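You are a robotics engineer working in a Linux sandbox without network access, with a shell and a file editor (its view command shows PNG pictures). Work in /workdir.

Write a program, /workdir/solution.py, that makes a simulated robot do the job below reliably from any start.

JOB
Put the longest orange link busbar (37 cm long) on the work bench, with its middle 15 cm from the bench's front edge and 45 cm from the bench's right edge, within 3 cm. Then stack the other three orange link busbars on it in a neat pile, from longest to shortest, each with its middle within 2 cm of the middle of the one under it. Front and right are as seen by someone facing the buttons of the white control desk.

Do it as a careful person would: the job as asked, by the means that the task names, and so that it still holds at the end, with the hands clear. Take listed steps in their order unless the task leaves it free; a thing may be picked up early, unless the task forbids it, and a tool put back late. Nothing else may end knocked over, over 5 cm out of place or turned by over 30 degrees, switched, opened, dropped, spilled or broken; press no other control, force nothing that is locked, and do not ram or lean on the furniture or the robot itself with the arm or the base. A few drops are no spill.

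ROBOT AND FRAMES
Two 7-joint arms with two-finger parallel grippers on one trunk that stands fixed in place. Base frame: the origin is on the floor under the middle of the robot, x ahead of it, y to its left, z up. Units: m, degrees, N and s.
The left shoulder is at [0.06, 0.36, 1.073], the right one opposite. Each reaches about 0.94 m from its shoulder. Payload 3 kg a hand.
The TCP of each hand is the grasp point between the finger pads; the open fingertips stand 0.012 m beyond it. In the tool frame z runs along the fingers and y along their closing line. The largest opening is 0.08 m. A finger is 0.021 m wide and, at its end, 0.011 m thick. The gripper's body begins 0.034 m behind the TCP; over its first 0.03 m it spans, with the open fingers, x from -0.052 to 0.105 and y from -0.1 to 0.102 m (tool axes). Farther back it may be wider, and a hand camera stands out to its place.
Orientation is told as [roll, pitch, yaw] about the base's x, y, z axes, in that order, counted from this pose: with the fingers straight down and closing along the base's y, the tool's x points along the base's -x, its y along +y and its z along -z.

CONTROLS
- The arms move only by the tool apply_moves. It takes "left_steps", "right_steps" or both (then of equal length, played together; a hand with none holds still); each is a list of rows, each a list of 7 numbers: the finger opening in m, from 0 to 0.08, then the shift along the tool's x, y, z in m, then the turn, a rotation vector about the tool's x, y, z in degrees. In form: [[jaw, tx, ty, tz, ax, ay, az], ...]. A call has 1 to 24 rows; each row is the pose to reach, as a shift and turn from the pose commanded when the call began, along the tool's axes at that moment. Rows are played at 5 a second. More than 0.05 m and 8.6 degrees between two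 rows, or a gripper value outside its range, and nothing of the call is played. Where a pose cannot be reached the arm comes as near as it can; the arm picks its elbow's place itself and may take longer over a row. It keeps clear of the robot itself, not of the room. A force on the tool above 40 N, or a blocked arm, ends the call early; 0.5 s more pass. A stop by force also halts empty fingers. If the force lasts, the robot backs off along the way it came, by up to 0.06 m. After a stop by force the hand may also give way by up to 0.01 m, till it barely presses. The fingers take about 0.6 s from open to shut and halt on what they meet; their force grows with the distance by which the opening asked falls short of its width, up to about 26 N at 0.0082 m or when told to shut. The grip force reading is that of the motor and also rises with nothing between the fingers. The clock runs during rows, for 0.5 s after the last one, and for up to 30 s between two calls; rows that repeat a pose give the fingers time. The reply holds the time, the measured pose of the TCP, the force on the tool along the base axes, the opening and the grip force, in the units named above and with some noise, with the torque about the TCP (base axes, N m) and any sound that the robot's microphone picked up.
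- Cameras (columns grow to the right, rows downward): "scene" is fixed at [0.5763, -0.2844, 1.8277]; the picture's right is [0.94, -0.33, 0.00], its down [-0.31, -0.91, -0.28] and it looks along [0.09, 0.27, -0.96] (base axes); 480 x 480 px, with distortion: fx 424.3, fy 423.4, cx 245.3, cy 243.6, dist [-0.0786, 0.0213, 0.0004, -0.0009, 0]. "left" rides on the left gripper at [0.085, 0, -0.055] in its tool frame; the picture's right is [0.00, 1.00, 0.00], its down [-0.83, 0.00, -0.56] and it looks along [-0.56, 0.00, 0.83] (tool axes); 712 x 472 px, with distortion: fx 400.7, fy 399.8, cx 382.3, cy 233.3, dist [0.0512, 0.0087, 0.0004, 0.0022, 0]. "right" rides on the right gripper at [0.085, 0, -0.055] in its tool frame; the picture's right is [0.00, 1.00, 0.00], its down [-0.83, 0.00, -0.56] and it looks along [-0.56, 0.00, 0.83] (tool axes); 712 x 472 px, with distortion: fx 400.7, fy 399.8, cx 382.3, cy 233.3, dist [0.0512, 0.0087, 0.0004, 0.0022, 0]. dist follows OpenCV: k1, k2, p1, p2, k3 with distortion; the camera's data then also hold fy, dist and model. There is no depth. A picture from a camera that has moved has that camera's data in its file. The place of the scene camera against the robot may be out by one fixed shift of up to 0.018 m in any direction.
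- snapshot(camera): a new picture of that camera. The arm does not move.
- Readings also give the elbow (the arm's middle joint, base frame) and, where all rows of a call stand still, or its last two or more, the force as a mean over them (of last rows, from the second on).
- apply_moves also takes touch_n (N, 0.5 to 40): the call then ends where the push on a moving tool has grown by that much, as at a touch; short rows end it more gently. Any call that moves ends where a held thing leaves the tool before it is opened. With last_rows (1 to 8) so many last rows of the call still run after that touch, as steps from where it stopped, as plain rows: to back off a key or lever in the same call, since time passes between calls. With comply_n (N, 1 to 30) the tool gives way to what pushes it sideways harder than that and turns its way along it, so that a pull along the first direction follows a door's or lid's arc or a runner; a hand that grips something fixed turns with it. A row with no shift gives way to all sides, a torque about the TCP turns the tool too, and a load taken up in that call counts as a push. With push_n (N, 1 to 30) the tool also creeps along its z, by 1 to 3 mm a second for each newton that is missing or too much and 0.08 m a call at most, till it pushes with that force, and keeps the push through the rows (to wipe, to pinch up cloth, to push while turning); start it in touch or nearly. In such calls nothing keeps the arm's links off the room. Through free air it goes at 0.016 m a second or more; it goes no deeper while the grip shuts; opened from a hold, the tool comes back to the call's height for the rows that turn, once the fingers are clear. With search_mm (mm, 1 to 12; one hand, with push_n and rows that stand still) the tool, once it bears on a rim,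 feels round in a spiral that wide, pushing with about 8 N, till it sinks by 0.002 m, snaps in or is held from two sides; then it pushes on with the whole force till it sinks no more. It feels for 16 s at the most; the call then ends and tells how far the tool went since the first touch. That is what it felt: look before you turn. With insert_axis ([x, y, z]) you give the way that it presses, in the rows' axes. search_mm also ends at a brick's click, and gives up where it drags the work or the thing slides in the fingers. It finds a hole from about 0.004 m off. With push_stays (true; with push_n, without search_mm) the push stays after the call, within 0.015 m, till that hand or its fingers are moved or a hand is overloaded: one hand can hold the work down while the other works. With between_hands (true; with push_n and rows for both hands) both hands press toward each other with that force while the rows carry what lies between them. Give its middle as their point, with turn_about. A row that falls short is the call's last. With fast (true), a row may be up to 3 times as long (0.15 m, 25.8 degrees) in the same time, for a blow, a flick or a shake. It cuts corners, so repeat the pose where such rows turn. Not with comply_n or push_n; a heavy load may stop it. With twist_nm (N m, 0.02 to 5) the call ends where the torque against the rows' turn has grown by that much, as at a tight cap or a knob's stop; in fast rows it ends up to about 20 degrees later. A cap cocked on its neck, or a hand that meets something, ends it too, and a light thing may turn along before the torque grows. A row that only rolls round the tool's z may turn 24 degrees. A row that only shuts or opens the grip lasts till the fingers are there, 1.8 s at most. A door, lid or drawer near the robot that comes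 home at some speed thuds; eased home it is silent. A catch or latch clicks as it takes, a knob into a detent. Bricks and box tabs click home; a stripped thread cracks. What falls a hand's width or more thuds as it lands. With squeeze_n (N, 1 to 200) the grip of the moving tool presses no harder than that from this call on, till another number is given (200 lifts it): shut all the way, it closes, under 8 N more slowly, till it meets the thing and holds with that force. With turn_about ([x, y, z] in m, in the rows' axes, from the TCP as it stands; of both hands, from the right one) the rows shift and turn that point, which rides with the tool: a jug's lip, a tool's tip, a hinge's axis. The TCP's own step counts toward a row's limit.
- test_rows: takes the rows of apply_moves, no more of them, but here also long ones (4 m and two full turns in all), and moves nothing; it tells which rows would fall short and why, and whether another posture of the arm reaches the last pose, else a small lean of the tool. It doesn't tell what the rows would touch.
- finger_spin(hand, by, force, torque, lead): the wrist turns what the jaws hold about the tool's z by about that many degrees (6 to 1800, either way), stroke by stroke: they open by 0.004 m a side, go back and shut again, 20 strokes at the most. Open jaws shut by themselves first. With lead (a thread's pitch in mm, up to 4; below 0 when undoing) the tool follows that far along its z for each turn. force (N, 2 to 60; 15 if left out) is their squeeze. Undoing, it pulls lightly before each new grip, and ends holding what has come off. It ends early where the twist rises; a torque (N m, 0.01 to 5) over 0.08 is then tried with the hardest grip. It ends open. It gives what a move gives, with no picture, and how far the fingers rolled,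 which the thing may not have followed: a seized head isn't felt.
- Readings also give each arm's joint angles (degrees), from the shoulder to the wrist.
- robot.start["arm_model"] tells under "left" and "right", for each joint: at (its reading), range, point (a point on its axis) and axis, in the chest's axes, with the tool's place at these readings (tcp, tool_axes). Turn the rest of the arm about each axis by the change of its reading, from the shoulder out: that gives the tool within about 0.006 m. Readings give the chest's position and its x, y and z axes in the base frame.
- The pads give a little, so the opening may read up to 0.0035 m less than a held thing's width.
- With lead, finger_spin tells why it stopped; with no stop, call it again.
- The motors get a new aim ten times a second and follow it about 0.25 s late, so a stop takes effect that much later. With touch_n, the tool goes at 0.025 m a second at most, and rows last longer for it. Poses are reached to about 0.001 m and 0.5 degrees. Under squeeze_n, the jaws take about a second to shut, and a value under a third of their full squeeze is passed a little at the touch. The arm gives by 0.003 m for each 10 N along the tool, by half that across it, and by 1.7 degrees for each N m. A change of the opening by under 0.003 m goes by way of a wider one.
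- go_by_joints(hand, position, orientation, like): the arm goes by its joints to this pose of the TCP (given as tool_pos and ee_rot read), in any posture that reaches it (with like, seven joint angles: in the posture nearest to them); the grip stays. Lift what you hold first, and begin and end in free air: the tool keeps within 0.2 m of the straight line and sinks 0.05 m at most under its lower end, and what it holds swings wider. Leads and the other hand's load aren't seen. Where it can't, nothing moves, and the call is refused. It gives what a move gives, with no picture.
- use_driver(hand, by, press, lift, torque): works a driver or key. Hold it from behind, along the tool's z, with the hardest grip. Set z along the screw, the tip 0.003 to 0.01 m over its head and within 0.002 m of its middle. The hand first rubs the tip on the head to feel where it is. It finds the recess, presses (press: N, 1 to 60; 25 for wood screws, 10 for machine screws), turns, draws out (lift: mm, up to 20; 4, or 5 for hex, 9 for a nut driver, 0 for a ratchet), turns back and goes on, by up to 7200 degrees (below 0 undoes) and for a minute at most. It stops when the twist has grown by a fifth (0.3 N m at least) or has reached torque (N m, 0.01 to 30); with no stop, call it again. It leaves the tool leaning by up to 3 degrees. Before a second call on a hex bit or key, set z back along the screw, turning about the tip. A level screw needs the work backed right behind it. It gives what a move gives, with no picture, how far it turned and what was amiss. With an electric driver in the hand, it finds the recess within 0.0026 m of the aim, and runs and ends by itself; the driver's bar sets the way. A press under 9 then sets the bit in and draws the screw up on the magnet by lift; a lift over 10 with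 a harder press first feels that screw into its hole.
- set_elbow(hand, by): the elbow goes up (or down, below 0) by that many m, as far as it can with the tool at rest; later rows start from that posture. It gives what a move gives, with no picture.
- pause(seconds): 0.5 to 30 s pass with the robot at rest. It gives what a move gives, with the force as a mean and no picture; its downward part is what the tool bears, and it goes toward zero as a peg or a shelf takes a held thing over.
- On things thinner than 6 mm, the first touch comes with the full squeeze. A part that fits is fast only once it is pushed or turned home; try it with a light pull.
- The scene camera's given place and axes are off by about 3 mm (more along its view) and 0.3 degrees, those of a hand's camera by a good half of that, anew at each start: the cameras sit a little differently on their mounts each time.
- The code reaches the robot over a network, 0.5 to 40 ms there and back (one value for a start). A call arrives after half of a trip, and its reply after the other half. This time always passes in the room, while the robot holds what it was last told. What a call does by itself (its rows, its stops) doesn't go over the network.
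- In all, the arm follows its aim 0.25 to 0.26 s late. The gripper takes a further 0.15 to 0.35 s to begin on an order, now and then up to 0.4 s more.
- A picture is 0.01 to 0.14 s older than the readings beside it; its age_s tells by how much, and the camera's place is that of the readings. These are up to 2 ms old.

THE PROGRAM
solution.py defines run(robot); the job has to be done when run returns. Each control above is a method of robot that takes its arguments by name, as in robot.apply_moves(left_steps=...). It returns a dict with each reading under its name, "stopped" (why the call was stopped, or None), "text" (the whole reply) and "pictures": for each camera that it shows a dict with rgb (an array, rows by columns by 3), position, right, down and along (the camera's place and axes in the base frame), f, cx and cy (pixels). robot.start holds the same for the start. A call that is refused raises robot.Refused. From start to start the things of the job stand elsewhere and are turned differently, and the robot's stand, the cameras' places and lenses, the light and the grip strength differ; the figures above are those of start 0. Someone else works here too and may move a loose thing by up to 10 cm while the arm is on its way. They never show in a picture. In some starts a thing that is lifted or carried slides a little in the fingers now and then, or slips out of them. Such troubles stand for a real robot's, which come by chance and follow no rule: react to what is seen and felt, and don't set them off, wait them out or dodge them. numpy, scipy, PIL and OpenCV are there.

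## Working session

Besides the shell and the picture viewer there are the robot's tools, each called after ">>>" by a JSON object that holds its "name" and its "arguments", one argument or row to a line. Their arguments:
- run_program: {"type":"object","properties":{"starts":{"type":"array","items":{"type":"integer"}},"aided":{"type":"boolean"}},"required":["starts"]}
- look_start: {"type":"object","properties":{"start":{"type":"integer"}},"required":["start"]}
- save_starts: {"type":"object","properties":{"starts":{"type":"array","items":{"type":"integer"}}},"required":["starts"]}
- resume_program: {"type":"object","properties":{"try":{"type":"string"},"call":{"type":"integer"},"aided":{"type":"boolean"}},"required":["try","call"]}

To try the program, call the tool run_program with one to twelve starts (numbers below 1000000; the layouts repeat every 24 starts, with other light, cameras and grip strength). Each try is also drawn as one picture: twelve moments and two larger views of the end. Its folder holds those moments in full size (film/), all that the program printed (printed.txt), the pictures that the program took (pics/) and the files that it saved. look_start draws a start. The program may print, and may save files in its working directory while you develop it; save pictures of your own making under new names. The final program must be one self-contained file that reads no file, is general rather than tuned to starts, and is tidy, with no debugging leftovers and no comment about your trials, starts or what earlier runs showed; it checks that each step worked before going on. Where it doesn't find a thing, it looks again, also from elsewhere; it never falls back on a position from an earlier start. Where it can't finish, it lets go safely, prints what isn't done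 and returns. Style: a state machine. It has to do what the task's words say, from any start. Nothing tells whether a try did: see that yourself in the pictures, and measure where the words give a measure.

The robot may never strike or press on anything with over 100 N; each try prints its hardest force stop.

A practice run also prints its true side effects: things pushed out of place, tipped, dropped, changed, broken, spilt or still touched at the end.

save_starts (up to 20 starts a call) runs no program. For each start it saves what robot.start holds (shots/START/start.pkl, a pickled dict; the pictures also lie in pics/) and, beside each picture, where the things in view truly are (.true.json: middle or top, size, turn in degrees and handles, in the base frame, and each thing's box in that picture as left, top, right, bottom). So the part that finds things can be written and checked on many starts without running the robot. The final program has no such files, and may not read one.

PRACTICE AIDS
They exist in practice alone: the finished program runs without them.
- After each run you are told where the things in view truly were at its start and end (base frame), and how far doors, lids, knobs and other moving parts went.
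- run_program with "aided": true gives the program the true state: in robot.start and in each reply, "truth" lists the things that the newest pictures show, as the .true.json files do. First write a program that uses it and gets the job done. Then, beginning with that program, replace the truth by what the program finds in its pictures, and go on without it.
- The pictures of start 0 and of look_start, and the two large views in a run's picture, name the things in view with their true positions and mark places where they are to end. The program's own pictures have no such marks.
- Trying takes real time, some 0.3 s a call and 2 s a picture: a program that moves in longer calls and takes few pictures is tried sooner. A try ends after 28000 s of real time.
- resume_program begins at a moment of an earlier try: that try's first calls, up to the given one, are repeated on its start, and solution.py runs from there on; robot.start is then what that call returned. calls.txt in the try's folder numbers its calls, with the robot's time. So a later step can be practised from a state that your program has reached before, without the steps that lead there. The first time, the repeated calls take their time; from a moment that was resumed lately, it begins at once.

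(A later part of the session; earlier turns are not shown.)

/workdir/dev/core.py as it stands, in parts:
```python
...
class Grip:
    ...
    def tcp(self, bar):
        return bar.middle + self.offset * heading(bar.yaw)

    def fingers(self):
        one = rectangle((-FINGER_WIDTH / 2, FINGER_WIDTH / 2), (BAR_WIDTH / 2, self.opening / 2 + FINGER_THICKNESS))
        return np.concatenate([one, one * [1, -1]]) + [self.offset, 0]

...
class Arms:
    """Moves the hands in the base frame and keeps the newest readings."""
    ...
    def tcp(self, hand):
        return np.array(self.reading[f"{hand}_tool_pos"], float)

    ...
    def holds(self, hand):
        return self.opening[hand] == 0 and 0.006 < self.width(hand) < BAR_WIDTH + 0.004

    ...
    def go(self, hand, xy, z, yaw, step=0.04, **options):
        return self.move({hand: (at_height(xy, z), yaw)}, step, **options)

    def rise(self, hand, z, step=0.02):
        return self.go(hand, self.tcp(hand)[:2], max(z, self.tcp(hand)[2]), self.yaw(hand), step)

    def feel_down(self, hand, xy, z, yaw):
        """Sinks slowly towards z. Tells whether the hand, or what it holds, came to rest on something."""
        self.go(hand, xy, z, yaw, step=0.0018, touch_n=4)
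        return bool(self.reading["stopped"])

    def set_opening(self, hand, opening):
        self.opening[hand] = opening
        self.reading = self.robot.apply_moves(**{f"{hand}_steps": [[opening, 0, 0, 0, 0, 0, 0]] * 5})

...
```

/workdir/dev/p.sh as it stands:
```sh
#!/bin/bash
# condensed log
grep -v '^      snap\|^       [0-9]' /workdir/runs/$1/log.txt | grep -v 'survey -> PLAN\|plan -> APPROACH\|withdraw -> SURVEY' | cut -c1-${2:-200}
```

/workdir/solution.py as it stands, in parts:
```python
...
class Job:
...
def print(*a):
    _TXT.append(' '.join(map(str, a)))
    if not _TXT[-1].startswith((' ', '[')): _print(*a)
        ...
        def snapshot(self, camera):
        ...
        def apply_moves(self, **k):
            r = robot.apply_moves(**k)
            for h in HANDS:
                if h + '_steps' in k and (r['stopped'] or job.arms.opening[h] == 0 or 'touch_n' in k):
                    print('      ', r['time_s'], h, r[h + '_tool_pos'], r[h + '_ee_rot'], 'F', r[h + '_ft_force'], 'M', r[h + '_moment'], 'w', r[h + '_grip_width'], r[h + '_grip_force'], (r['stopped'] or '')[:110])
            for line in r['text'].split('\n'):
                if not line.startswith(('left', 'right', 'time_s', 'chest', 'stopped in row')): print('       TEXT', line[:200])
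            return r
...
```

```bash
cd /workdir; grep -H 'TRUTH moved' runs/007_*/log.txt | cut -c10-150 | head -50; dev/p.sh 007_start7 170 | head -60
```

```text
start14/log.txt:   TRUTH moved 0.288 ([0.627, 0.135, 0.895], -90.0, 0) -> ([0.631, 0.076, 0.864], -90.0, 0) snap 38
start14/log.txt:   TRUTH moved 0.288 ([0.648, -0.164, 0.895], -90.0, 0) -> ([0.665, -0.164, 0.864], -90.0, 0) snap 44
start15/log.txt:   TRUTH moved 0.328 ([0.777, -0.232, 0.864], 90.0, 0) -> ([0.781, -0.307, 0.864], 90.0, 0) snap 21
start19/log.txt:   TRUTH moved 0.248 ([0.683, 0.057, 0.864], -90.0, 0) -> ([0.662, -0.014, 0.864], -90.0, 0) snap 51
start2/log.txt:   TRUTH moved 0.288 ([0.637, 0.119, 0.864], 90.0, 0) -> ([0.593, 0.072, 0.864], 90.0, 0) snap 36
start2/log.txt:   TRUTH moved 0.288 ([0.593, 0.072, 0.864], 90.0, 0) -> ([0.583, 0.061, 0.864], 90.0, 0) snap 37
start7/log.txt:   TRUTH moved 0.328 ([0.86, -0.164, 0.887], 154.0, 0) -> ([0.821, -0.145, 0.864], 156.0, 0) snap 9
[5.2] find_bench -> SURVEY cpu 10.5
   BENCH 0.86 [ 0.609  -0.6158] 0.368:(0.7565,-0.1650,90.3,L0)
   BARS 0.368:(0.6500,-0.2007,90.0,L0) 0.328:(0.8581,-0.1631,154.8,L0) 0.288:(0.6772,0.1987,90.2,L0) 0.248:(0.7765,0.1981,90.1,L0) piled 0
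   MOVE right 0.05 0.04 0.328:(0.8581,-0.1631,154.8,L0) -> 0.328:(0.7381,-0.1117,154.8,L0) 0.328:(0.8167,-0.2047,90.3,L0) => 0.328:(0.8167,-0.2047,90.3,L0) 0.884
[25.6] approach -> GRIP cpu 0.5
   AT 0.328:(0.8584,-0.1625,154.8,L0)
[33.1] grip -> CARRY cpu 0.0
The bar slipped out of the fingers.
[37.0] carry -> WITHDRAW cpu 0.2
   HOLD 0.0513 cam 0.0004 hang 0.0124 z 0.8603
   TRUTH moved 0.328 ([0.86, -0.164, 0.887], 154.0, 0) -> ([0.821, -0.145, 0.864], 156.0, 0) snap 9
   BARS 0.368:(0.6500,-0.2007,90.0,L0) 0.288:(0.6772,0.1987,90.2,L0) 0.248:(0.7765,0.1981,90.1,L0) 0.328:(0.8193,-0.1446,155.5,L0) piled 0
   MOVE right 0.01 0.04 0.328:(0.8193,-0.1446,155.5,L0) -> 0.328:(0.7668,-0.0932,155.5,L0) 0.328:(0.8166,-0.1847,90.3,L0) => 0.328:(0.8166,-0.1847,90.3,L0) 0.884
[52.2] approach -> GRIP cpu 0.4
   AT 0.328:(0.8193,-0.1446,155.5,L0)
[59.4] grip -> CARRY cpu 0.0
[66.7] carry -> SET_DOWN cpu 0.3
   HOLD 0.0093 cam 0.0005 hang 0.0128 z 0.8601
[71.2] set_down -> RELEASE cpu 0.2
   HOLD 0.0093 cam 0.0006 hang 0.0128 z 0.8601
[73.1] release -> WITHDRAW cpu 0.2
   BARS 0.368:(0.6500,-0.2007,90.0,L0) 0.288:(0.6772,0.1987,90.2,L0) 0.248:(0.7765,0.1981,90.1,L0) 0.328:(0.8171,-0.1850,90.3,L0) piled 0
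   BARS 0.368:(0.6500,-0.2007,90.0,L0) 0.288:(0.6772,0.1987,90.2,L0) 0.248:(0.7765,0.1981,90.1,L0) 0.328:(0.8171,-0.1850,90.3,L0) piled 0
   MOVE right 0.0 0.04 0.368:(0.6500,-0.2007,90.0,L0) -> 0.368:(0.7565,-0.1650,90.3,L0) => 0.368:(0.7565,-0.1650,90.3,L0) 0.884
[85.6] approach -> GRIP cpu 0.5
   AT 0.368:(0.6506,-0.1973,90.0,L0)
[92.9] grip -> CARRY cpu 0.0
[96.6] carry -> SET_DOWN cpu 0.2
   HOLD -0.0 cam -0.0001 hang 0.0129 z 0.8603
[101.2] set_down -> RELEASE cpu 0.3
   HOLD -0.0007 cam -0.0001 hang 0.0129 z 0.8603
[103.2] release -> WITHDRAW cpu 0.2
   BARS 0.288:(0.6772,0.1987,90.2,L0) 0.248:(0.7765,0.1981,90.1,L0) 0.328:(0.8171,-0.1850,90.3,L0) 0.368:(0.7569,-0.1644,90.6,L0) piled 1
   BARS 0.288:(0.6772,0.1987,90.2,L0) 0.248:(0.7765,0.1981,90.1,L0) 0.328:(0.8171,-0.1850,90.3,L0) 0.368:(0.7569,-0.1644,90.6,L0) piled 1
   MOVE right 0.0 0.04 0.328:(0.8171,-0.1850,90.3,L0) -> 0.328:(0.8169,-0.1638,90.6,L1) => 0.328:(0.7569,-0.1644,90.6,L1) 0.884
[115.7] approach -> GRIP cpu 0.6
   AT 0.328:(0.8172,-0.1864,90.0,L0)
[123.1] grip -> CARRY cpu 0.0
[126.2] carry -> CHECK_PILE cpu 0.2
   HOLD -0.002 cam -0.0001 hang 0.0132 z 0.8598
[126.2] check_pile -> SET_DOWN cpu 0.2
[131.3] set_down -> RELEASE cpu 0.4
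   HOLD -0.0027 cam -0.0 hang 0.0132 z 0.8598
[133.2] release -> WITHDRAW cpu 0.2
   BARS 0.288:(0.6772,0.1987,90.2,L0) 0.248:(0.7765,0.1981,90.1,L0) 0.368:(0.7569,-0.1644,90.6,L0) 0.328:(0.7576,-0.1644,90.7,L1) piled 2
   BARS 0.288:(0.6772,0.1987,90.2,L0) 0.248:(0.7765,0.1981,90.1,L0) 0.368:(0.7569,-0.1644,90.6,L0) 0.328:(0.7576,-0.1644,90.7,L1) piled 2
   MOVE left 0.0 0.04 0.288:(0.6772,0.1987,-89.8,L0) -> 0.288:(0.6752,0.0746,-89.7,L0) => 0.288:(0.6752,0.0746,-89.7,L0) 0.876
[146.2] approach -> GRIP cpu 0.5
   AT 0.288:(0.6792,0.2020,-89.8,L0)
[153.5] grip -> CARRY cpu 0.0
[157.3] carry -> SET_DOWN cpu 0.3
   HOLD 0.0007 cam -0.0013 hang 0.0131 z 0.86
[161.5] set_down -> RELEASE cpu 0.2
   HOLD 0.0014 cam -0.0013 hang 0.0131 z 0.86
[163.2] release -> WITHDRAW cpu 0.2
   BARS 0.248:(0.7765,0.1981,90.1,L0) 0.368:(0.7569,-0.1644,90.6,L0) 0.328:(0.7576,-0.1644,90.7,L1) 0.288:(0.6766,0.0745,-89.7,L0) piled 2
   BARS 0.248:(0.7765,0.1981,90.1,L0) 0.368:(0.7569,-0.1644,90.6,L0) 0.328:(0.7576,-0.1644,90.7,L1) 0.288:(0.6766,0.0745,-89.7,L0) piled 2
   MOVE right 0.0 0.04 0.288:(0.6766,0.0745,90.3,L0) -> 0.288:(0.6976,-0.1652,90.7,L2) => 0.288:(0.7576,-0.1644,90.7,L2) 0.892
[175.8] approach -> GRIP cpu 0.4
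   AT 0.288:(0.6766,0.0745,90.3,L0)
```

```bash
cd /workdir && grep -v '^      snap' runs/007_start7/log.txt | awk '/^\[175.8\]/{f=1} f' | head -48 | cut -c1-170; echo ======; grep -v '^      snap' runs/007_start11/log.txt | grep -n 'No grip' | head -4;  grep -v '^      snap' runs/007_start11/log.txt | sed -n '4,12p' | cut -c1-330
```

```text
[175.8] approach -> GRIP cpu 0.4
   AT 0.288:(0.6766,0.0745,90.3,L0)
       179.8 right [0.6762, 0.0739, 0.8721] [0.0, 0.0, 90.4] F [-0.1, 0.2, 0.2] M [0.03, 0.03, 0.0] w 0.04 0.0 stopped in row 9 (right hand): the force on the tool change
       182.7 right [0.6763, 0.0751, 0.8732] [0.0, 0.0, 90.4] F [0.0, 0.6, -0.4] M [-0.03, -0.03, 0.02] w 0.0217 20.6 
[182.7] grip -> CARRY cpu 0.0
       184.6 right [0.6771, 0.0743, 0.9051] [0.0, 0.0, 90.4] F [-0.6, 0.4, -1.3] M [0.05, 0.0, 0.0] w 0.0217 20.8 
       188.1 right [0.6981, -0.1655, 0.9051] [0.0, 0.0, 90.4] F [0.8, -0.4, -2.2] M [-0.04, -0.01, 0.0] w 0.0217 20.5 
[188.1] carry -> CHECK_PILE cpu 0.2
   HOLD 0.0 cam -0.0 hang 0.0131 z 0.8601
[188.1] check_pile -> SET_DOWN cpu 0.2
       189.7 right [0.7564, -0.1642, 0.9047] [0.1, 0.1, 91.0] F [0.2, 1.0, -1.5] M [0.02, 0.0, -0.01] w 0.0217 21.5 
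       191.1 right [0.7573, -0.1646, 0.8973] [0.2, 0.1, 90.4] F [-0.8, -0.1, -1.4] M [-0.01, -0.02, 0.0] w 0.0217 21.4 
       193.2 right [0.758, -0.1636, 0.8889] [0.0, 0.0, 90.9] F [0.2, -0.1, -1.5] M [0.01, 0.02, 0.0] w 0.0217 21.8 stopped in row 8 (right hand): the force on the tool ch
[193.2] set_down -> RELEASE cpu 0.2
   HOLD 0.0 cam -0.0 hang 0.0131 z 0.8601
[194.9] release -> WITHDRAW cpu 0.2
   BARS 0.248:(0.7765,0.1981,90.1,L0) 0.368:(0.7569,-0.1644,90.6,L0) 0.328:(0.7576,-0.1644,90.7,L1) 0.288:(0.7574,-0.1634,90.9,L2) piled 3
[197.1] withdraw -> SURVEY cpu 0.0
[200.6] survey -> PLAN cpu 2.8
   BARS 0.248:(0.7765,0.1981,90.1,L0) 0.328:(0.7576,-0.1644,90.7,L1) 0.288:(0.7574,-0.1634,90.9,L2) 0.368:(0.7628,-0.1816,94.9,L3) piled 0
[200.6] plan -> APPROACH cpu 0.1
   MOVE right 0.0 0.04 0.368:(0.7628,-0.1816,94.9,L3) -> 0.368:(0.6866,-0.1854,90.3,L0) => 0.368:(0.6866,-0.1854,90.3,L0) 0.9
[208.2] approach -> GRIP cpu 0.4
   AT 0.368:(0.7574,-0.1709,90.7,L3)
       211.9 right [0.7569, -0.1711, 0.8975] [0.2, 0.1, 90.5] F [0.5, 0.0, 0.4] M [0.02, 0.01, 0.03] w 0.04 0.1 
       215.2 right [0.7581, -0.1712, 0.8976] [0.2, 0.1, 90.5] F [-0.2, 0.0, -0.1] M [0.02, 0.01, 0.01] w 0.0 16.0 
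No grip: the fingers did not close on the bar.
[215.2] grip -> WITHDRAW cpu 0.0
       216.9 right [0.7559, -0.1716, 0.9894] [-0.3, 0.1, 90.5] F [-0.3, 0.0, 0.4] M [0.01, -0.03, -0.02] w 0.0 16.1 
[216.9] withdraw -> SURVEY cpu 0.0
[220.3] survey -> PLAN cpu 3.3
   BARS 0.248:(0.7765,0.1981,90.1,L0) 0.328:(0.7576,-0.1644,90.7,L1) 0.288:(0.7574,-0.1634,90.9,L2) 0.368:(0.7574,-0.1709,90.7,L3) piled 0
[220.3] plan -> APPROACH cpu 0.1
   MOVE right 0.0 0.04 0.368:(0.7574,-0.1709,90.7,L3) -> 0.368:(0.6865,-0.1654,90.3,L0) => 0.368:(0.6865,-0.1654,90.3,L0) 0.9
The bar is not where it was seen before; looking again.
[227.0] approach -> WITHDRAW cpu 0.3
   AT 0.368:(0.7574,-0.1709,90.7,L3)
[228.2] withdraw -> SURVEY cpu 0.0
[231.8] survey -> PLAN cpu 3.3
   BARS 0.248:(0.7765,0.1981,90.1,L0) 0.328:(0.7576,-0.1644,90.7,L1) 0.288:(0.7574,-0.1634,90.9,L2) 0.368:(0.7574,-0.1709,90.7,L3) piled 0
[231.8] plan -> APPROACH cpu 0.1
   MOVE right 0.0 0.04 0.368:(0.7574,-0.1709,90.7,L3) -> 0.368:(0.6865,-0.1654,90.3,L0) => 0.368:(0.6865,-0.1654,90.3,L0) 0.9
The bar is not where it was seen before; looking again.
[238.5] approach -> WITHDRAW cpu 0.2
   AT 0.368:(0.7574,-0.1709,90.7,L3)
[239.7] withdraw -> SURVEY cpu 0.0
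[243.0] survey -> PLAN cpu 3.1
   BARS 0.248:(0.7765,0.1981,90.1,L0) 0.328:(0.7576,-0.1644,90.7,L1) 0.288:(0.7574,-0.1634,90.9,L2) 0.368:(0.7574,-0.1709,90.7,L3) piled 0
======
7:No grip: the hand did not get over the bar.
83:No grip: the fingers did not close on the bar.
95:No grip: the fingers did not close on the bar.
107:No grip: the fingers did not close on the bar.
   BARS 0.368:(0.6476,-0.2360,90.2,L0) 0.328:(0.8465,-0.1506,53.9,L0) 0.288:(0.6746,0.1967,90.2,L0) 0.248:(0.7813,0.2544,83.8,L0) piled 0
[16.6] plan -> APPROACH cpu 0.1
   MOVE right -0.04 0.04 0.328:(0.8465,-0.1506,53.9,L0) -> 0.328:(0.8158,-0.1811,90.5,L0) => 0.328:(0.8158,-0.1811,90.5,L0) 0.876
No grip: the hand did not get over the bar.
[21.7] approach -> WITHDRAW cpu 0.0
   AT 0.328:(0.8465,-0.1506,53.9,L0)
[22.7] withdraw -> SURVEY cpu 0.0
[25.6] survey -> PLAN cpu 2.4
   BARS 0.368:(0.6476,-0.2360,90.2,L0) 0.328:(0.8465,-0.1506,53.9,L0) 0.288:(0.6746,0.1967,90.2,L0) 0.248:(0.7813,0.2544,83.8,L0) piled 0
```

```bash
cd /workdir && tail -3 runs/007_start14/calls.txt | cut -c1-150; grep -v '^      snap' runs/007_start14/log.txt | grep -B3 -A3 'slipped' | cut -c1-260; grep -n 'TEXT' runs/007_*/log.txt | cut -c1-250 | head; sed -n '16,19p' runs/007_start11/calls.txt | cut -c1-200
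cat dev/core.py > solution.py; cat >> solution.py <<'E'

def run(robot):
    a=Arms(robot); h='right'
    def tr(): print([(t['size'][0],t['centre'],t['yaw'],t['tilt']) for t in robot.snapshot(camera=h)['truth'] if t['name']=='link busbar'])
    def rd(): r=a.reading; print(r['time_s'],r[h+'_tool_pos'],r[h+'_ee_rot'],r[h+'_ft_force'],r['stopped'] and r['stopped'][:60])
    a.opening[h]=0.06
    a.go(h,np.array([.661,-.164]),.95,0); a.go(h,np.array([.661,-.164]),.892,0,step=.01); tr()
    a.feel_down(h,np.array([.661,-.164]),.872,0); rd()
    z=a.tcp(h)[2]
    a.reading=robot.apply_moves(right_steps=[[.06,0,0,0,0,0,0]]*5+[[.06,.004*k,0,0,0,0,0] for k in range(1,11)],push_n=6); rd(); tr()
    a.rise(h,.92); rd(); tr()
E
```

```text
131 197.1 s snapshot
132 197.3 s snapshot
133 202.6 s apply_moves
[149.2] grip -> CARRY cpu 0.0
       151.1 right [0.6272, 0.1362, 0.9042] [0.2, 0.1, 90.1] F [-0.5, -0.2, -0.9] M [0.03, 0.01, 0.05] w 0.0216 26.0 
       153.7 right [0.6368, -0.011, 0.9047] [0.2, 0.1, 90.0] F [0.9, -0.5, 0.3] M [0.09, 0.04, -0.01] w 0.0 20.3 stopped in row 9 (right hand): the held thing left the tool; the commanded pose is now the measured one
The bar slipped out of the fingers.
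[153.7] carry -> WITHDRAW cpu 0.3
   HOLD 0.0 cam -0.0007 hang 0.013 z 0.8602
       155.4 right [0.6368, -0.0094, 0.9899] [0.1, 0.0, 90.1] F [-0.3, 0.1, 0.0] M [0.02, 0.0, 0.03] w 0.0 20.4 
--
   HOLD -0.0007 cam -0.0007 hang 0.0133 z 0.86
[178.7] check_pile -> SET_DOWN cpu 0.2
       180.8 right [0.7079, -0.1638, 0.9054] [-0.1, -0.3, 90.4] F [-0.4, -0.2, -0.6] M [0.01, -0.02, 0.03] w 0.0002 20.3 stopped in row 5 (right hand): the held thing left the tool; the commanded pose is now the measured one
The bar slipped out of the fingers.
[180.8] set_down -> WITHDRAW cpu 0.0
   HOLD -0.0007 cam -0.0007 hang 0.0133 z 0.86
       182.6 right [0.708, -0.1645, 0.9907] [-0.1, -0.3, 90.4] F [0.5, 0.8, -0.3] M [0.0, -0.02, 0.01] w 0.0002 20.7 
16 31.1 s snapshot
17 32.6 s apply_moves
18 32.7 s snapshot
19 34.2 s apply_moves
```

>>> {"name": "resume_program", "arguments": {
  "try": "runs/007_start14",
  "call": 132,
  "aided": true
}}

```text
start 14: the program ran to its end; ended at 210 s after 8 calls; force stops 0; side effects: link bar tipped; picture: runs/008_start14/film.png
truly, at the start (base frame, m): link busbar middle [0.581, -0.099, 0.864], turned -90.0 degrees; bench front strip top [0.695, 0.59, 0.86], turned -90.0 degrees; link busbar middle [0.763, -0.223, 0.864], turned 84.0 degrees; link busbar middle [0.616, 0.27, 0.864], turned -98.0 degrees; link busbar middle [0.728, 0.28, 0.864], turned -108.0 degrees; mode switch middle [0.865, 0.331, 0.927], turned to 0.0 degrees (shut 0.0, open 90.0); main switch middle [0.865, 0.266, 0.927], turned to 90.0 degrees (shut 0.0, open 90.0); vacuum switch middle [0.865, 0.396, 0.927], turned to 0.0 degrees (shut 0.0, open 90.0); swing across button middle [0.865, 0.455, 0.923], slid to -0.0 (shut 0.0, open 0.004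); lower button middle [0.865, 0.51, 0.923], slid to -0.0 (shut 0.0, open 0.004); reset button middle [0.947, 0.4, 0.923], slid to -0.0 (shut 0.0, open 0.004); swing square button middle [0.935, 0.455, 0.923], slid to -0.0 (shut 0.0, open 0.004)
truly, at the end (base frame, m): link busbar middle [0.708, -0.164, 0.864], turned -90.0 degrees; bench front strip top [0.695, 0.59, 0.86], turned -90.0 degrees; link busbar middle [0.709, -0.163, 0.872], turned 90.0 degrees; link busbar middle [0.659, 0.072, 0.864], turned -90.0 degrees; link busbar middle [0.728, 0.28, 0.864], turned -108.0 degrees; used port cap middle [0.935, -0.332, 0.875], turned -90.0 degrees; used cap bin middle [0.915, -0.37, 0.882], turned -90.0 degrees; knurled nut middle [0.91, 0.075, 0.901], turned -90.0 degrees; used port cap middle [0.973, -0.335, 0.875], turned -90.0 degrees; used port cap middle [0.961, -0.366, 0.875], turned -90.0 degrees; used port cap middle [0.975, -0.403, 0.875], turned -90.0 degrees; vacuum switch middle [0.865, 0.396, 0.927], turned to 0.0 degrees (shut 0.0, open 90.0); swing across button middle [0.865, 0.455, 0.923], slid to -0.0 (shut 0.0, open 0.004)
truly, parts that move: mode switch turns from 0 (shut) to 90 (open) degrees: 0 at the start, 0 to 0 on the way, 0 at the end; main switch turns from 0 (shut) to 90 (open) degrees: 90 at the start, 90 to 90 on the way, 90 at the end; vacuum switch turns from 0 (shut) to 90 (open) degrees: 0 at the start, 0 to 0 on the way, 0 at the end; swing across button slides from 0 (shut) to 4 (open) mm: -0 at the start, -0 to -0 on the way, -0 at the end; lower button slides from 0 (shut) to 4 (open) mm: -0 at the start, -0 to -0 on the way, -0 at the end; reset button slides from 0 (shut) to 4 (open) mm: -0 at the start, -0 to -0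 on the way, -0 at the end; swing square button slides from 0 (shut) to 4 (open) mm: -0 at the start, -0 to -0 on the way, -0 at the end; scanner button slides from 0 (shut) to 3 (open) mm: -0 at the start, -0 to -0 on the way, -0 at the end
[(0.368, [0.708, -0.164, 0.864], -90.0, 0), (0.328, [0.709, -0.163, 0.872], 90.0, 0), (0.288, [0.659, 0.072, 0.864], -90.0, 180), (0.248, [0.728, 0.28, 0.864], -108.0, 0)]
205.5 [0.6601, -0.163, 0.873] [0.0, 0.1, 0.1] [0.5, 0.1, 0.5] None
209.1 [0.6227, -0.1631, 0.8721] [0.0, -0.3, 0.2] [5.2, -0.2, 7.3] None
[(0.368, [0.708, -0.164, 0.864], -90.0, 0), (0.328, [0.709, -0.163, 0.872], 90.0, 0), (0.288, [0.659, 0.072, 0.864], -90.0, 180), (0.248, [0.728, 0.28, 0.864], -108.0, 0)]
210.4 [0.6199, -0.1643, 0.9161] [0.0, 0.1, 0.1] [0.8, 0.3, 0.2] None
[(0.368, [0.708, -0.164, 0.864], -90.0, 0), (0.328, [0.709, -0.163, 0.872], 90.0, 0), (0.288, [0.659, 0.072, 0.864], -90.0, 180), (0.248, [0.728, 0.28, 0.864], -108.0, 0)]
```

View /workdir/runs/008_start14/film.png

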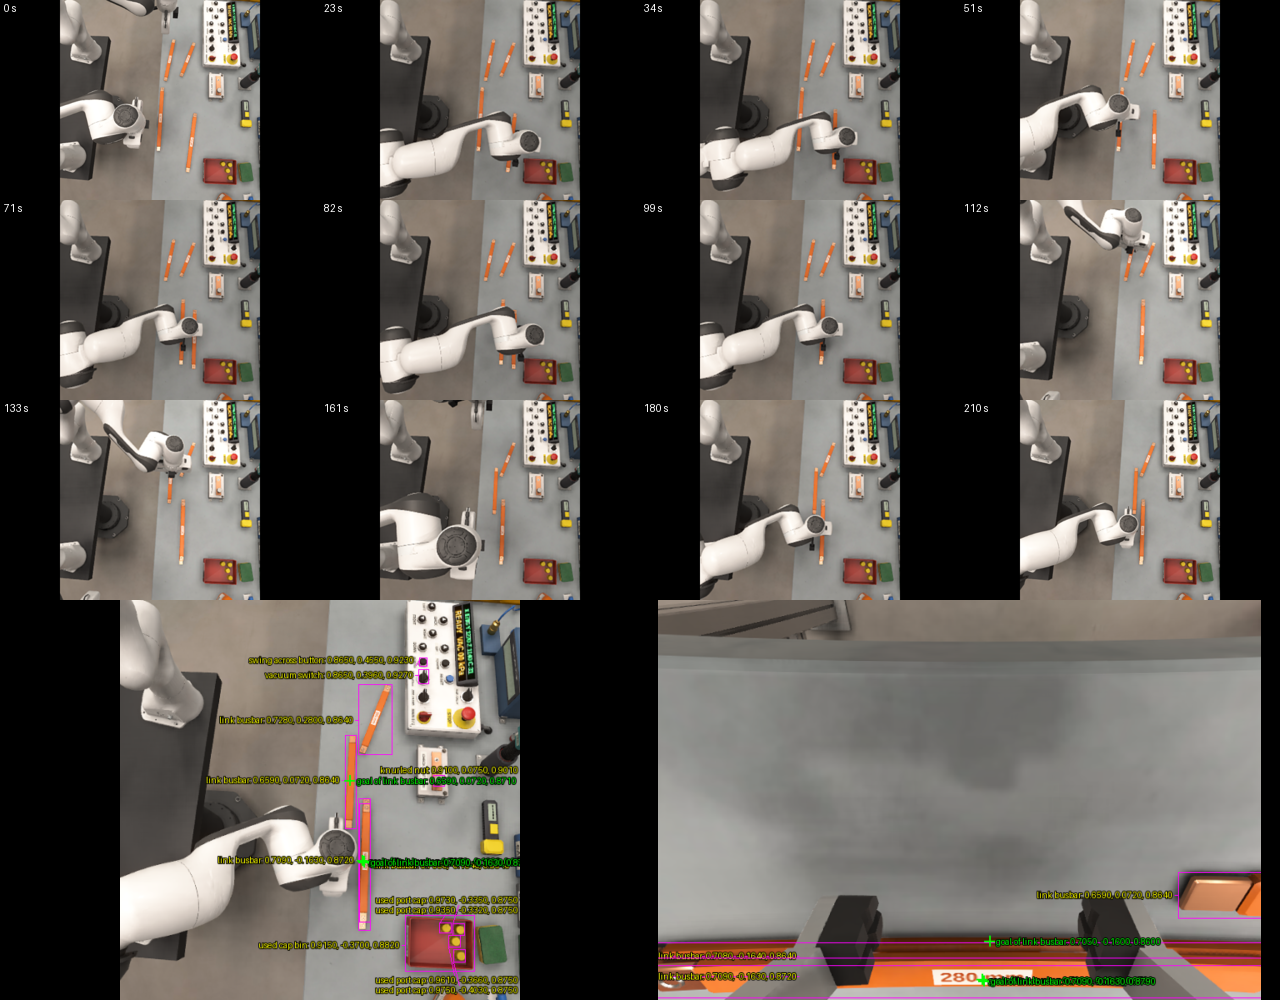

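```bash
cd /workdir && ls runs/008_start14 runs/008_start14/pics | head -30; head -5 runs/008_start14/calls.txt
```

```text
runs/008_start14:
calls.txt
film
film.png
pics
printed.txt
solution.py

runs/008_start14/pics:
160_left.json
160_left.png
164_right.json
164_right.png
167_right.json
167_right.png
169_right.json
169_right.png
1 2.8 s apply_moves
2 2.8 s snapshot
3 3.0 s snapshot
4 5.1 s apply_moves
5 5.1 s snapshot
```

```bash
cd /workdir && cat dev/core.py > solution.py; cat >> solution.py <<'E'

def run(robot):
    a=Arms(robot); h='right'
    def tr():
        T={t['size'][0]:t for t in robot.snapshot(camera=h)['truth'] if t['name']=='link busbar'}
        print([(t['size'][0],t['centre'],t['yaw'],t['tilt']) for t in T.values()]); return T
    def rd(): r=a.reading; print(r['time_s'],r[h+'_tool_pos'],r[h+'_ee_rot'],r[h+'_ft_force'],r['stopped'] and r['stopped'][:60])
    a.opening[h]=0.06
    c=np.array(tr()[.288]['centre'][:2])-(.004,0)
    a.go(h,c,.95,0); a.go(h,c,.892,0,step=.01)
    a.feel_down(h,c,.872,0); rd()
    a.reading=robot.apply_moves(right_steps=[[.06,0,0,0,0,0,0]]*5+[[.06,.004*k,0,0,0,0,0] for k in range(1,11)],push_n=6); rd(); tr()
    a.rise(h,.95); rd(); t=tr()[.288]; c=np.array(t['centre'][:2]); y=np.radians(t['yaw']%180)
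    a.opening[h]=.04; a.go(h,c,.95,y); a.go(h,c,.8735,y,step=.008); a.set_opening(h,0); a.rise(h,.91); g=np.array([.709,-.163])
    a.go(h,g,.91,np.pi/2,step=.02); a.feel_down(h,g,.88,np.pi/2); rd(); a.set_opening(h,.04); a.rise(h,1.0); tr()
E
```

```text
(no output)
```

>>> {"name": "resume_program", "arguments": {
  "try": "runs/007_start14",
  "call": 132,
  "aided": true
}}

```text
start 14: the program crashed; ended at 210 s after 8 calls; force stops 0; side effects: link bar tipped; picture: runs/009_start14/film.png
truly, at the start (base frame, m): link busbar middle [0.581, -0.099, 0.864], turned -90.0 degrees; bench front strip top [0.695, 0.59, 0.86], turned -90.0 degrees; link busbar middle [0.763, -0.223, 0.864], turned 84.0 degrees; link busbar middle [0.616, 0.27, 0.864], turned -98.0 degrees; link busbar middle [0.728, 0.28, 0.864], turned -108.0 degrees; mode switch middle [0.865, 0.331, 0.927], turned to 0.0 degrees (shut 0.0, open 90.0); main switch middle [0.865, 0.266, 0.927], turned to 90.0 degrees (shut 0.0, open 90.0); vacuum switch middle [0.865, 0.396, 0.927], turned to 0.0 degrees (shut 0.0, open 90.0); swing across button middle [0.865, 0.455, 0.923], slid to -0.0 (shut 0.0, open 0.004); lower button middle [0.865, 0.51, 0.923], slid to -0.0 (shut 0.0, open 0.004); reset button middle [0.947, 0.4, 0.923], slid to -0.0 (shut 0.0, open 0.004); swing square button middle [0.935, 0.455, 0.923], slid to -0.0 (shut 0.0, open 0.004)
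truly, at the end (base frame, m): 
truly, parts that move: mode switch turns from 0 (shut) to 90 (open) degrees: 0 at the start, 0 to 0 on the way, 0 at the end; main switch turns from 0 (shut) to 90 (open) degrees: 90 at the start, 90 to 90 on the way, 90 at the end; vacuum switch turns from 0 (shut) to 90 (open) degrees: 0 at the start, 0 to 0 on the way, 0 at the end; swing across button slides from 0 (shut) to 4 (open) mm: -0 at the start, -0 to -0 on the way, -0 at the end; lower button slides from 0 (shut) to 4 (open) mm: -0 at the start, -0 to -0 on the way, -0 at the end; reset button slides from 0 (shut) to 4 (open) mm: -0 at the start, -0 to -0 on the way, -0 at the end; swing square button slides from 0 (shut) to 4 (open) mm: -0 at the start, -0 to -0 on the way, -0 at the end; emergency stop button slides from 0 (shut) to 8 (open) mm: 0 at the start, 0 to 0 on the way, 0 at the end
[(0.368, [0.708, -0.164, 0.864], -90.0, 0), (0.328, [0.709, -0.163, 0.872], 90.0, 0), (0.288, [0.659, 0.072, 0.864], -90.0, 180), (0.248, [0.728, 0.28, 0.864], -108.0, 0)]
205.0 [0.6547, 0.073, 0.8801] [0.0, 0.1, 0.1] [-0.1, -1.0, 0.1] stopped in row 11 (right hand): the force on the tool change
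208.5 [0.616, 0.0731, 0.8799] [0.0, -0.5, 0.0] [2.0, 0.2, 5.5] None
[(0.368, [0.708, -0.164, 0.864], -90.0, 0), (0.328, [0.709, -0.163, 0.872], 90.0, 0), (0.288, [0.621, 0.072, 0.864], -91.0, 180), (0.248, [0.728, 0.28, 0.864], -108.0, 0)]
210.1 [0.6147, 0.0716, 0.9457] [0.1, 0.2, 0.1] [0.0, -0.6, 1.2] None
[]
Traceback (most recent call last):
  File "solution.py", line 980, in run
    a.rise(h,.95); rd(); t=tr()[.288]; c=np.array(t['centre'][:2]); y=np.radians(t['yaw']%180)
                           ~~~~^^^^^^
KeyError: 0.288
```

```bash
cd /workdir && python3 - <<'E'
s=open('solution.py').read()
s=s.replace("push_n=6); rd(); tr()\n    a.rise(h,.95); rd(); t=tr()[.288];","push_n=6); rd(); t=tr()[.288]\n    a.rise(h,.95); rd();")
open('solution.py','w').write(s)
E
```

```text
(no output)
```

>>> {"name": "resume_program", "arguments": {
  "try": "runs/007_start14",
  "call": 132,
  "aided": true
}}

```text
start 14: the program ran to its end; ended at 251 s after 21 calls; force stops 0; side effects: link bar tipped; picture: runs/010_start14/film.png
truly, at the start (base frame, m): link busbar middle [0.581, -0.099, 0.864], turned -90.0 degrees; bench front strip top [0.695, 0.59, 0.86], turned -90.0 degrees; link busbar middle [0.763, -0.223, 0.864], turned 84.0 degrees; link busbar middle [0.616, 0.27, 0.864], turned -98.0 degrees; link busbar middle [0.728, 0.28, 0.864], turned -108.0 degrees; mode switch middle [0.865, 0.331, 0.927], turned to 0.0 degrees (shut 0.0, open 90.0); main switch middle [0.865, 0.266, 0.927], turned to 90.0 degrees (shut 0.0, open 90.0); vacuum switch middle [0.865, 0.396, 0.927], turned to 0.0 degrees (shut 0.0, open 90.0); swing across button middle [0.865, 0.455, 0.923], slid to -0.0 (shut 0.0, open 0.004); lower button middle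 [0.865, 0.51, 0.923], slid to -0.0 (shut 0.0, open 0.004); reset button middle [0.947, 0.4, 0.923], slid to -0.0 (shut 0.0, open 0.004); swing square button middle [0.935, 0.455, 0.923], slid to -0.0 (shut 0.0, open 0.004)
truly, at the end (base frame, m): link busbar middle [0.708, -0.165, 0.864], turned -90.0 degrees; bench front strip top [0.695, 0.59, 0.86], turned -90.0 degrees; link busbar middle [0.732, -0.181, 0.864], turned 90.0 degrees; link busbar middle [0.621, 0.074, 0.864], turned -90.0 degrees; link busbar middle [0.728, 0.28, 0.864], turned -108.0 degrees; knurled nut middle [0.91, 0.075, 0.901], turned -90.0 degrees; used port cap middle [0.935, -0.332, 0.875], turned -90.0 degrees; used cap bin middle [0.915, -0.37, 0.882], turned -90.0 degrees; used port cap middle [0.973, -0.335, 0.875], turned -90.0 degrees; used port cap middle [0.961, -0.366, 0.875], turned -90.0 degrees; scanner button middle [1.07, -0.055, 0.897], slid to -0.0 (shut 0.0, open 0.003); label scanner middle [1.07, -0.046, 0.879], turned -90.0 degrees; used port cap middle [0.975, -0.403, 0.875], turned -90.0 degrees; main switch middle [0.865, 0.266, 0.927], turned to 90.0 degrees (shut 0.0, open 90.0); vacuum switch middle [0.865, 0.396, 0.927], turned to 0.0 degrees (shut 0.0, open 90.0); swing across button middle [0.865, 0.455, 0.923], slid to -0.0 (shut 0.0, open 0.004)
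truly, parts that move: mode switch turns from 0 (shut) to 90 (open) degrees: 0 at the start, 0 to 0 on the way, 0 at the end; main switch turns from 0 (shut) to 90 (open) degrees: 90 at the start, 90 to 90 on the way, 90 at the end; vacuum switch turns from 0 (shut) to 90 (open) degrees: 0 at the start, 0 to 0 on the way, 0 at the end; swing across button slides from 0 (shut) to 4 (open) mm: -0 at the start, -0 to -0 on the way, -0 at the end; lower button slides from 0 (shut) to 4 (open) mm: -0 at the start, -0 to -0 on the way, -0 at the end; reset button slides from 0 (shut) to 4 (open) mm: -0 at the start, -0 to -0 on the way, -0 at the end; swing square button slides from 0 (shut) to 4 (open) mm: -0 at the start, -0 to -0 on the way, -0 at the end; emergency stop button slides from 0 (shut) to 8 (open) mm: 0 at the start, 0 to 0 on the way, 0 at the end
[(0.368, [0.708, -0.164, 0.864], -90.0, 0), (0.328, [0.709, -0.163, 0.872], 90.0, 0), (0.288, [0.659, 0.072, 0.864], -90.0, 180), (0.248, [0.728, 0.28, 0.864], -108.0, 0)]
204.9 [0.654, 0.0723, 0.8801] [-0.1, 0.1, 0.1] [0.4, -1.7, 1.5] stopped in row 10 (right hand): the force on the tool change
208.4 [0.6158, 0.0737, 0.88] [0.0, -0.1, 0.0] [0.9, 1.0, 5.5] None
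[(0.368, [0.708, -0.164, 0.864], -90.0, 0), (0.328, [0.709, -0.163, 0.872], 90.0, 0), (0.288, [0.621, 0.073, 0.864], -90.0, 180), (0.248, [0.728, 0.28, 0.864], -108.0, 0)]
210.0 [0.6136, 0.0719, 0.9452] [-0.1, 0.1, 0.1] [-0.4, 0.1, 0.0] None
247.4 [0.6964, -0.1279, 0.8879] [-0.2, 0.0, 90.2] [-1.0, -1.6, 3.1] stopped in row 6 (right hand): the force on the tool changed
[(0.368, [0.708, -0.165, 0.864], -90.0, 0), (0.328, [0.732, -0.181, 0.864], 90.0, 0), (0.288, [0.621, 0.074, 0.864], -90.0, 180), (0.248, [0.728, 0.28, 0.864], -108.0, 0)]
```

```bash
cd /workdir && tail -16 runs/010_start14/calls.txt; ls runs/010_start14/film
```

```text
138 208.4 s snapshot
139 210.0 s apply_moves
140 213.3 s apply_moves
141 216.0 s apply_moves
142 217.9 s apply_moves
143 219.1 s apply_moves
144 220.0 s apply_moves
145 225.1 s apply_moves
146 230.3 s apply_moves
147 235.4 s apply_moves
148 240.5 s apply_moves
149 245.6 s apply_moves
150 247.4 s apply_moves
151 249.3 s apply_moves
152 251.2 s apply_moves
153 251.3 s snapshot
00_198s.png
01_198s.png
02_208s.png
03_208s.png
04_220s.png
05_220s.png
06_235s.png
07_235s.png
08_249s.png
09_249s.png
10_251s.png
11_251s.png
```

View /workdir/runs/010_start14/film.png

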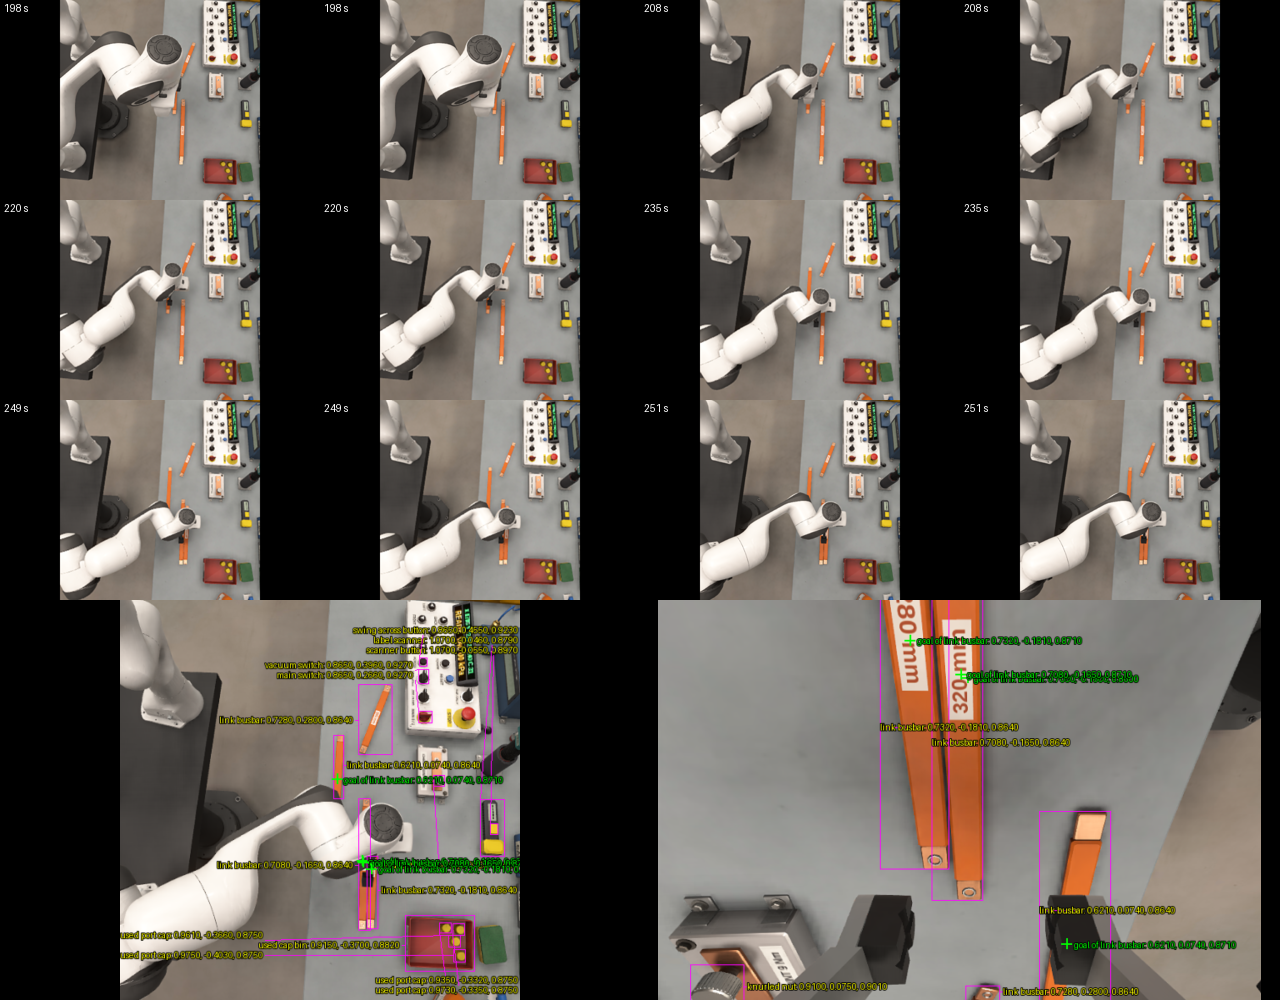

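```bash
cd /workdir && cat dev/core.py > solution.py; cat >> solution.py <<'E'

def run(robot):
    a=Arms(robot); h='right'
    def tr():
        T={t['size'][0]:t for t in robot.snapshot(camera=h)['truth'] if t['name']=='link busbar'}
        print([(t['size'][0],t['centre'],t['yaw'],t['tilt']) for t in T.values()]); return T
    def rd(): r=a.reading; print(r['time_s'],r[h+'_tool_pos'],r[h+'_ee_rot'],r[h+'_ft_force'],r['stopped'] and r['stopped'][:60])
    for k in range(4):
        a.opening[h]=.04; a.go(h,np.array([.6,-.05]),1.2,np.pi/2)
        t=tr()[.288]; c=np.array(t['centre'][:2]); y=np.radians(t['yaw']%180)
        a.go(h,c,.95,y); a.go(h,c,.8735,y,step=.008); a.set_opening(h,0); a.rise(h,.90,.006); g=np.array([.709,-.163])
        ok=a.holds(h) and a.go(h,g,.90,np.pi/2,step=.02); rd()
        if ok and a.holds(h): break
    else: return
    a.feel_down(h,g,.88,np.pi/2); rd(); a.set_opening(h,.04); a.rise(h,1.1); tr()
E
```

```text
(no output)
```

>>> {"name": "resume_program", "arguments": {
  "try": "runs/007_start14",
  "call": 132,
  "aided": true
}}

```text
start 14: the program ran to its end; ended at 220 s after 11 calls; force stops 0; side effects: link bar tipped; picture: runs/011_start14/film.png
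truly, at the start (base frame, m): link busbar middle [0.581, -0.099, 0.864], turned -90.0 degrees; bench front strip top [0.695, 0.59, 0.86], turned -90.0 degrees; link busbar middle [0.763, -0.223, 0.864], turned 84.0 degrees; link busbar middle [0.616, 0.27, 0.864], turned -98.0 degrees; link busbar middle [0.728, 0.28, 0.864], turned -108.0 degrees; mode switch middle [0.865, 0.331, 0.927], turned to 0.0 degrees (shut 0.0, open 90.0); main switch middle [0.865, 0.266, 0.927], turned to 90.0 degrees (shut 0.0, open 90.0); vacuum switch middle [0.865, 0.396, 0.927], turned to 0.0 degrees (shut 0.0, open 90.0); swing across button middle [0.865, 0.455, 0.923], slid to -0.0 (shut 0.0, open 0.004); lower button middle [0.865, 0.51, 0.923], slid to -0.0 (shut 0.0, open 0.004); reset button middle [0.947, 0.4, 0.923], slid to -0.0 (shut 0.0, open 0.004); swing square button middle [0.935, 0.455, 0.923], slid to -0.0 (shut 0.0, open 0.004)
truly, at the end (base frame, m): link busbar middle [0.708, -0.164, 0.864], turned -90.0 degrees; bench front strip top [0.695, 0.59, 0.86], turned -90.0 degrees; link busbar middle [0.709, -0.163, 0.872], turned 90.0 degrees; link busbar middle [0.71, -0.163, 0.88], turned -90.0 degrees; link busbar middle [0.728, 0.28, 0.864], turned -108.0 degrees; used port cap middle [0.935, -0.332, 0.875], turned -90.0 degrees; knurled nut middle [0.91, 0.075, 0.901], turned -90.0 degrees; used cap bin middle [0.915, -0.37, 0.882], turned -90.0 degrees; used port cap middle [0.973, -0.335, 0.875], turned -90.0 degrees; used port cap middle [0.961, -0.366, 0.875], turned -90.0 degrees; used port cap middle [0.975, -0.403, 0.875], turned -90.0 degrees; scanner button middle [1.07, -0.055, 0.897], slid to -0.0 (shut 0.0, open 0.003); label scanner middle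 [1.07, -0.046, 0.879], turned -90.0 degrees; vacuum switch middle [0.865, 0.396, 0.927], turned to 0.0 degrees (shut 0.0, open 90.0); swing across button middle [0.865, 0.455, 0.923], slid to -0.0 (shut 0.0, open 0.004)
truly, parts that move: mode switch turns from 0 (shut) to 90 (open) degrees: 0 at the start, 0 to 0 on the way, 0 at the end; main switch turns from 0 (shut) to 90 (open) degrees: 90 at the start, 90 to 90 on the way, 90 at the end; vacuum switch turns from 0 (shut) to 90 (open) degrees: 0 at the start, 0 to 0 on the way, 0 at the end; swing across button slides from 0 (shut) to 4 (open) mm: -0 at the start, -0 to -0 on the way, -0 at the end; lower button slides from 0 (shut) to 4 (open) mm: -0 at the start, -0 to -0 on the way, -0 at the end; reset button slides from 0 (shut) to 4 (open) mm: -0 at the start, -0 to -0 on the way, -0 at the end; swing square button slides from 0 (shut) to 4 (open) mm: -0 at the start, -0 to -0 on the way, -0 at the end; emergency stop button slides from 0 (shut) to 8 (open) mm: 0 at the start, 0 to 0 on the way, 0 at the end
[(0.368, [0.708, -0.164, 0.864], -90.0, 0), (0.328, [0.709, -0.163, 0.872], 90.0, 0), (0.288, [0.659, 0.072, 0.864], -90.0, 180), (0.248, [0.728, 0.28, 0.864], -108.0, 0)]
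212.9 [0.7107, -0.1607, 0.8988] [0.1, 0.1, 90.1] [0.2, -0.1, -1.2] None
214.7 [0.7102, -0.163, 0.8932] [0.1, -0.1, 90.1] [0.4, -0.2, 0.2] stopped in row 6 (right hand): the force on the tool changed
[(0.368, [0.708, -0.164, 0.864], -90.0, 0), (0.328, [0.709, -0.163, 0.872], 90.0, 0), (0.288, [0.71, -0.163, 0.88], -90.0, 180), (0.248, [0.728, 0.28, 0.864], -108.0, 0)]
```

```bash
cd /workdir
cat dev/core.py > solution.py; cat >> solution.py <<'E'

def run(robot):
    a=Arms(robot); h='left'
    def tr():
        T={t['size'][0]:t for t in robot.snapshot(camera='scene')['truth'] if t['name']=='link busbar'}
        t=T.get(.288); print(t and (t['centre'],t['yaw'],t['tilt'])); return T
    def rd(): r=a.reading; print(r['time_s'],r[h+'_tool_pos'],r[h+'_ft_force'],r[h+'_moment'],r[h+'_grip_width'],r['stopped'] and r['stopped'][:60])
    a.go('right',np.array([.4,-.5]),1.26,0)
    c=np.array([.659,.072]); y=-np.pi/2; u=np.array([0,1.]); L=.288; IN=.016; R=L-IN; A=c-(L/2-IN)*u
    a.opening[h]=.04; a.go(h,A,1.0,y); a.go(h,A,.885,y,step=.01); a.feel_down(h,A,.86,y); z0=a.tcp(h)[2]+.001; a.go(h,A,z0,y)
    a.opening[h]=0; a.reading=robot.apply_moves(left_steps=[[0,0,0,0,0,0,0]]*8,squeeze_n=8); rd()
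    for th in np.radians(np.arange(15,181,15)):
        tip=R*np.interp(th,np.radians([0,45,135,180]),[1,.5,.5,0])
        a.go(h,A+(tip-R*np.cos(th))*u,z0+(R-.005)*np.sin(th)+.001,y,step=.02); rd(); tr()
    a.set_opening(h,.04); a.rise(h,1.2); a.go(h,np.array([.4,.4]),1.2,y); tr()
E
```

```text
(no output)
```

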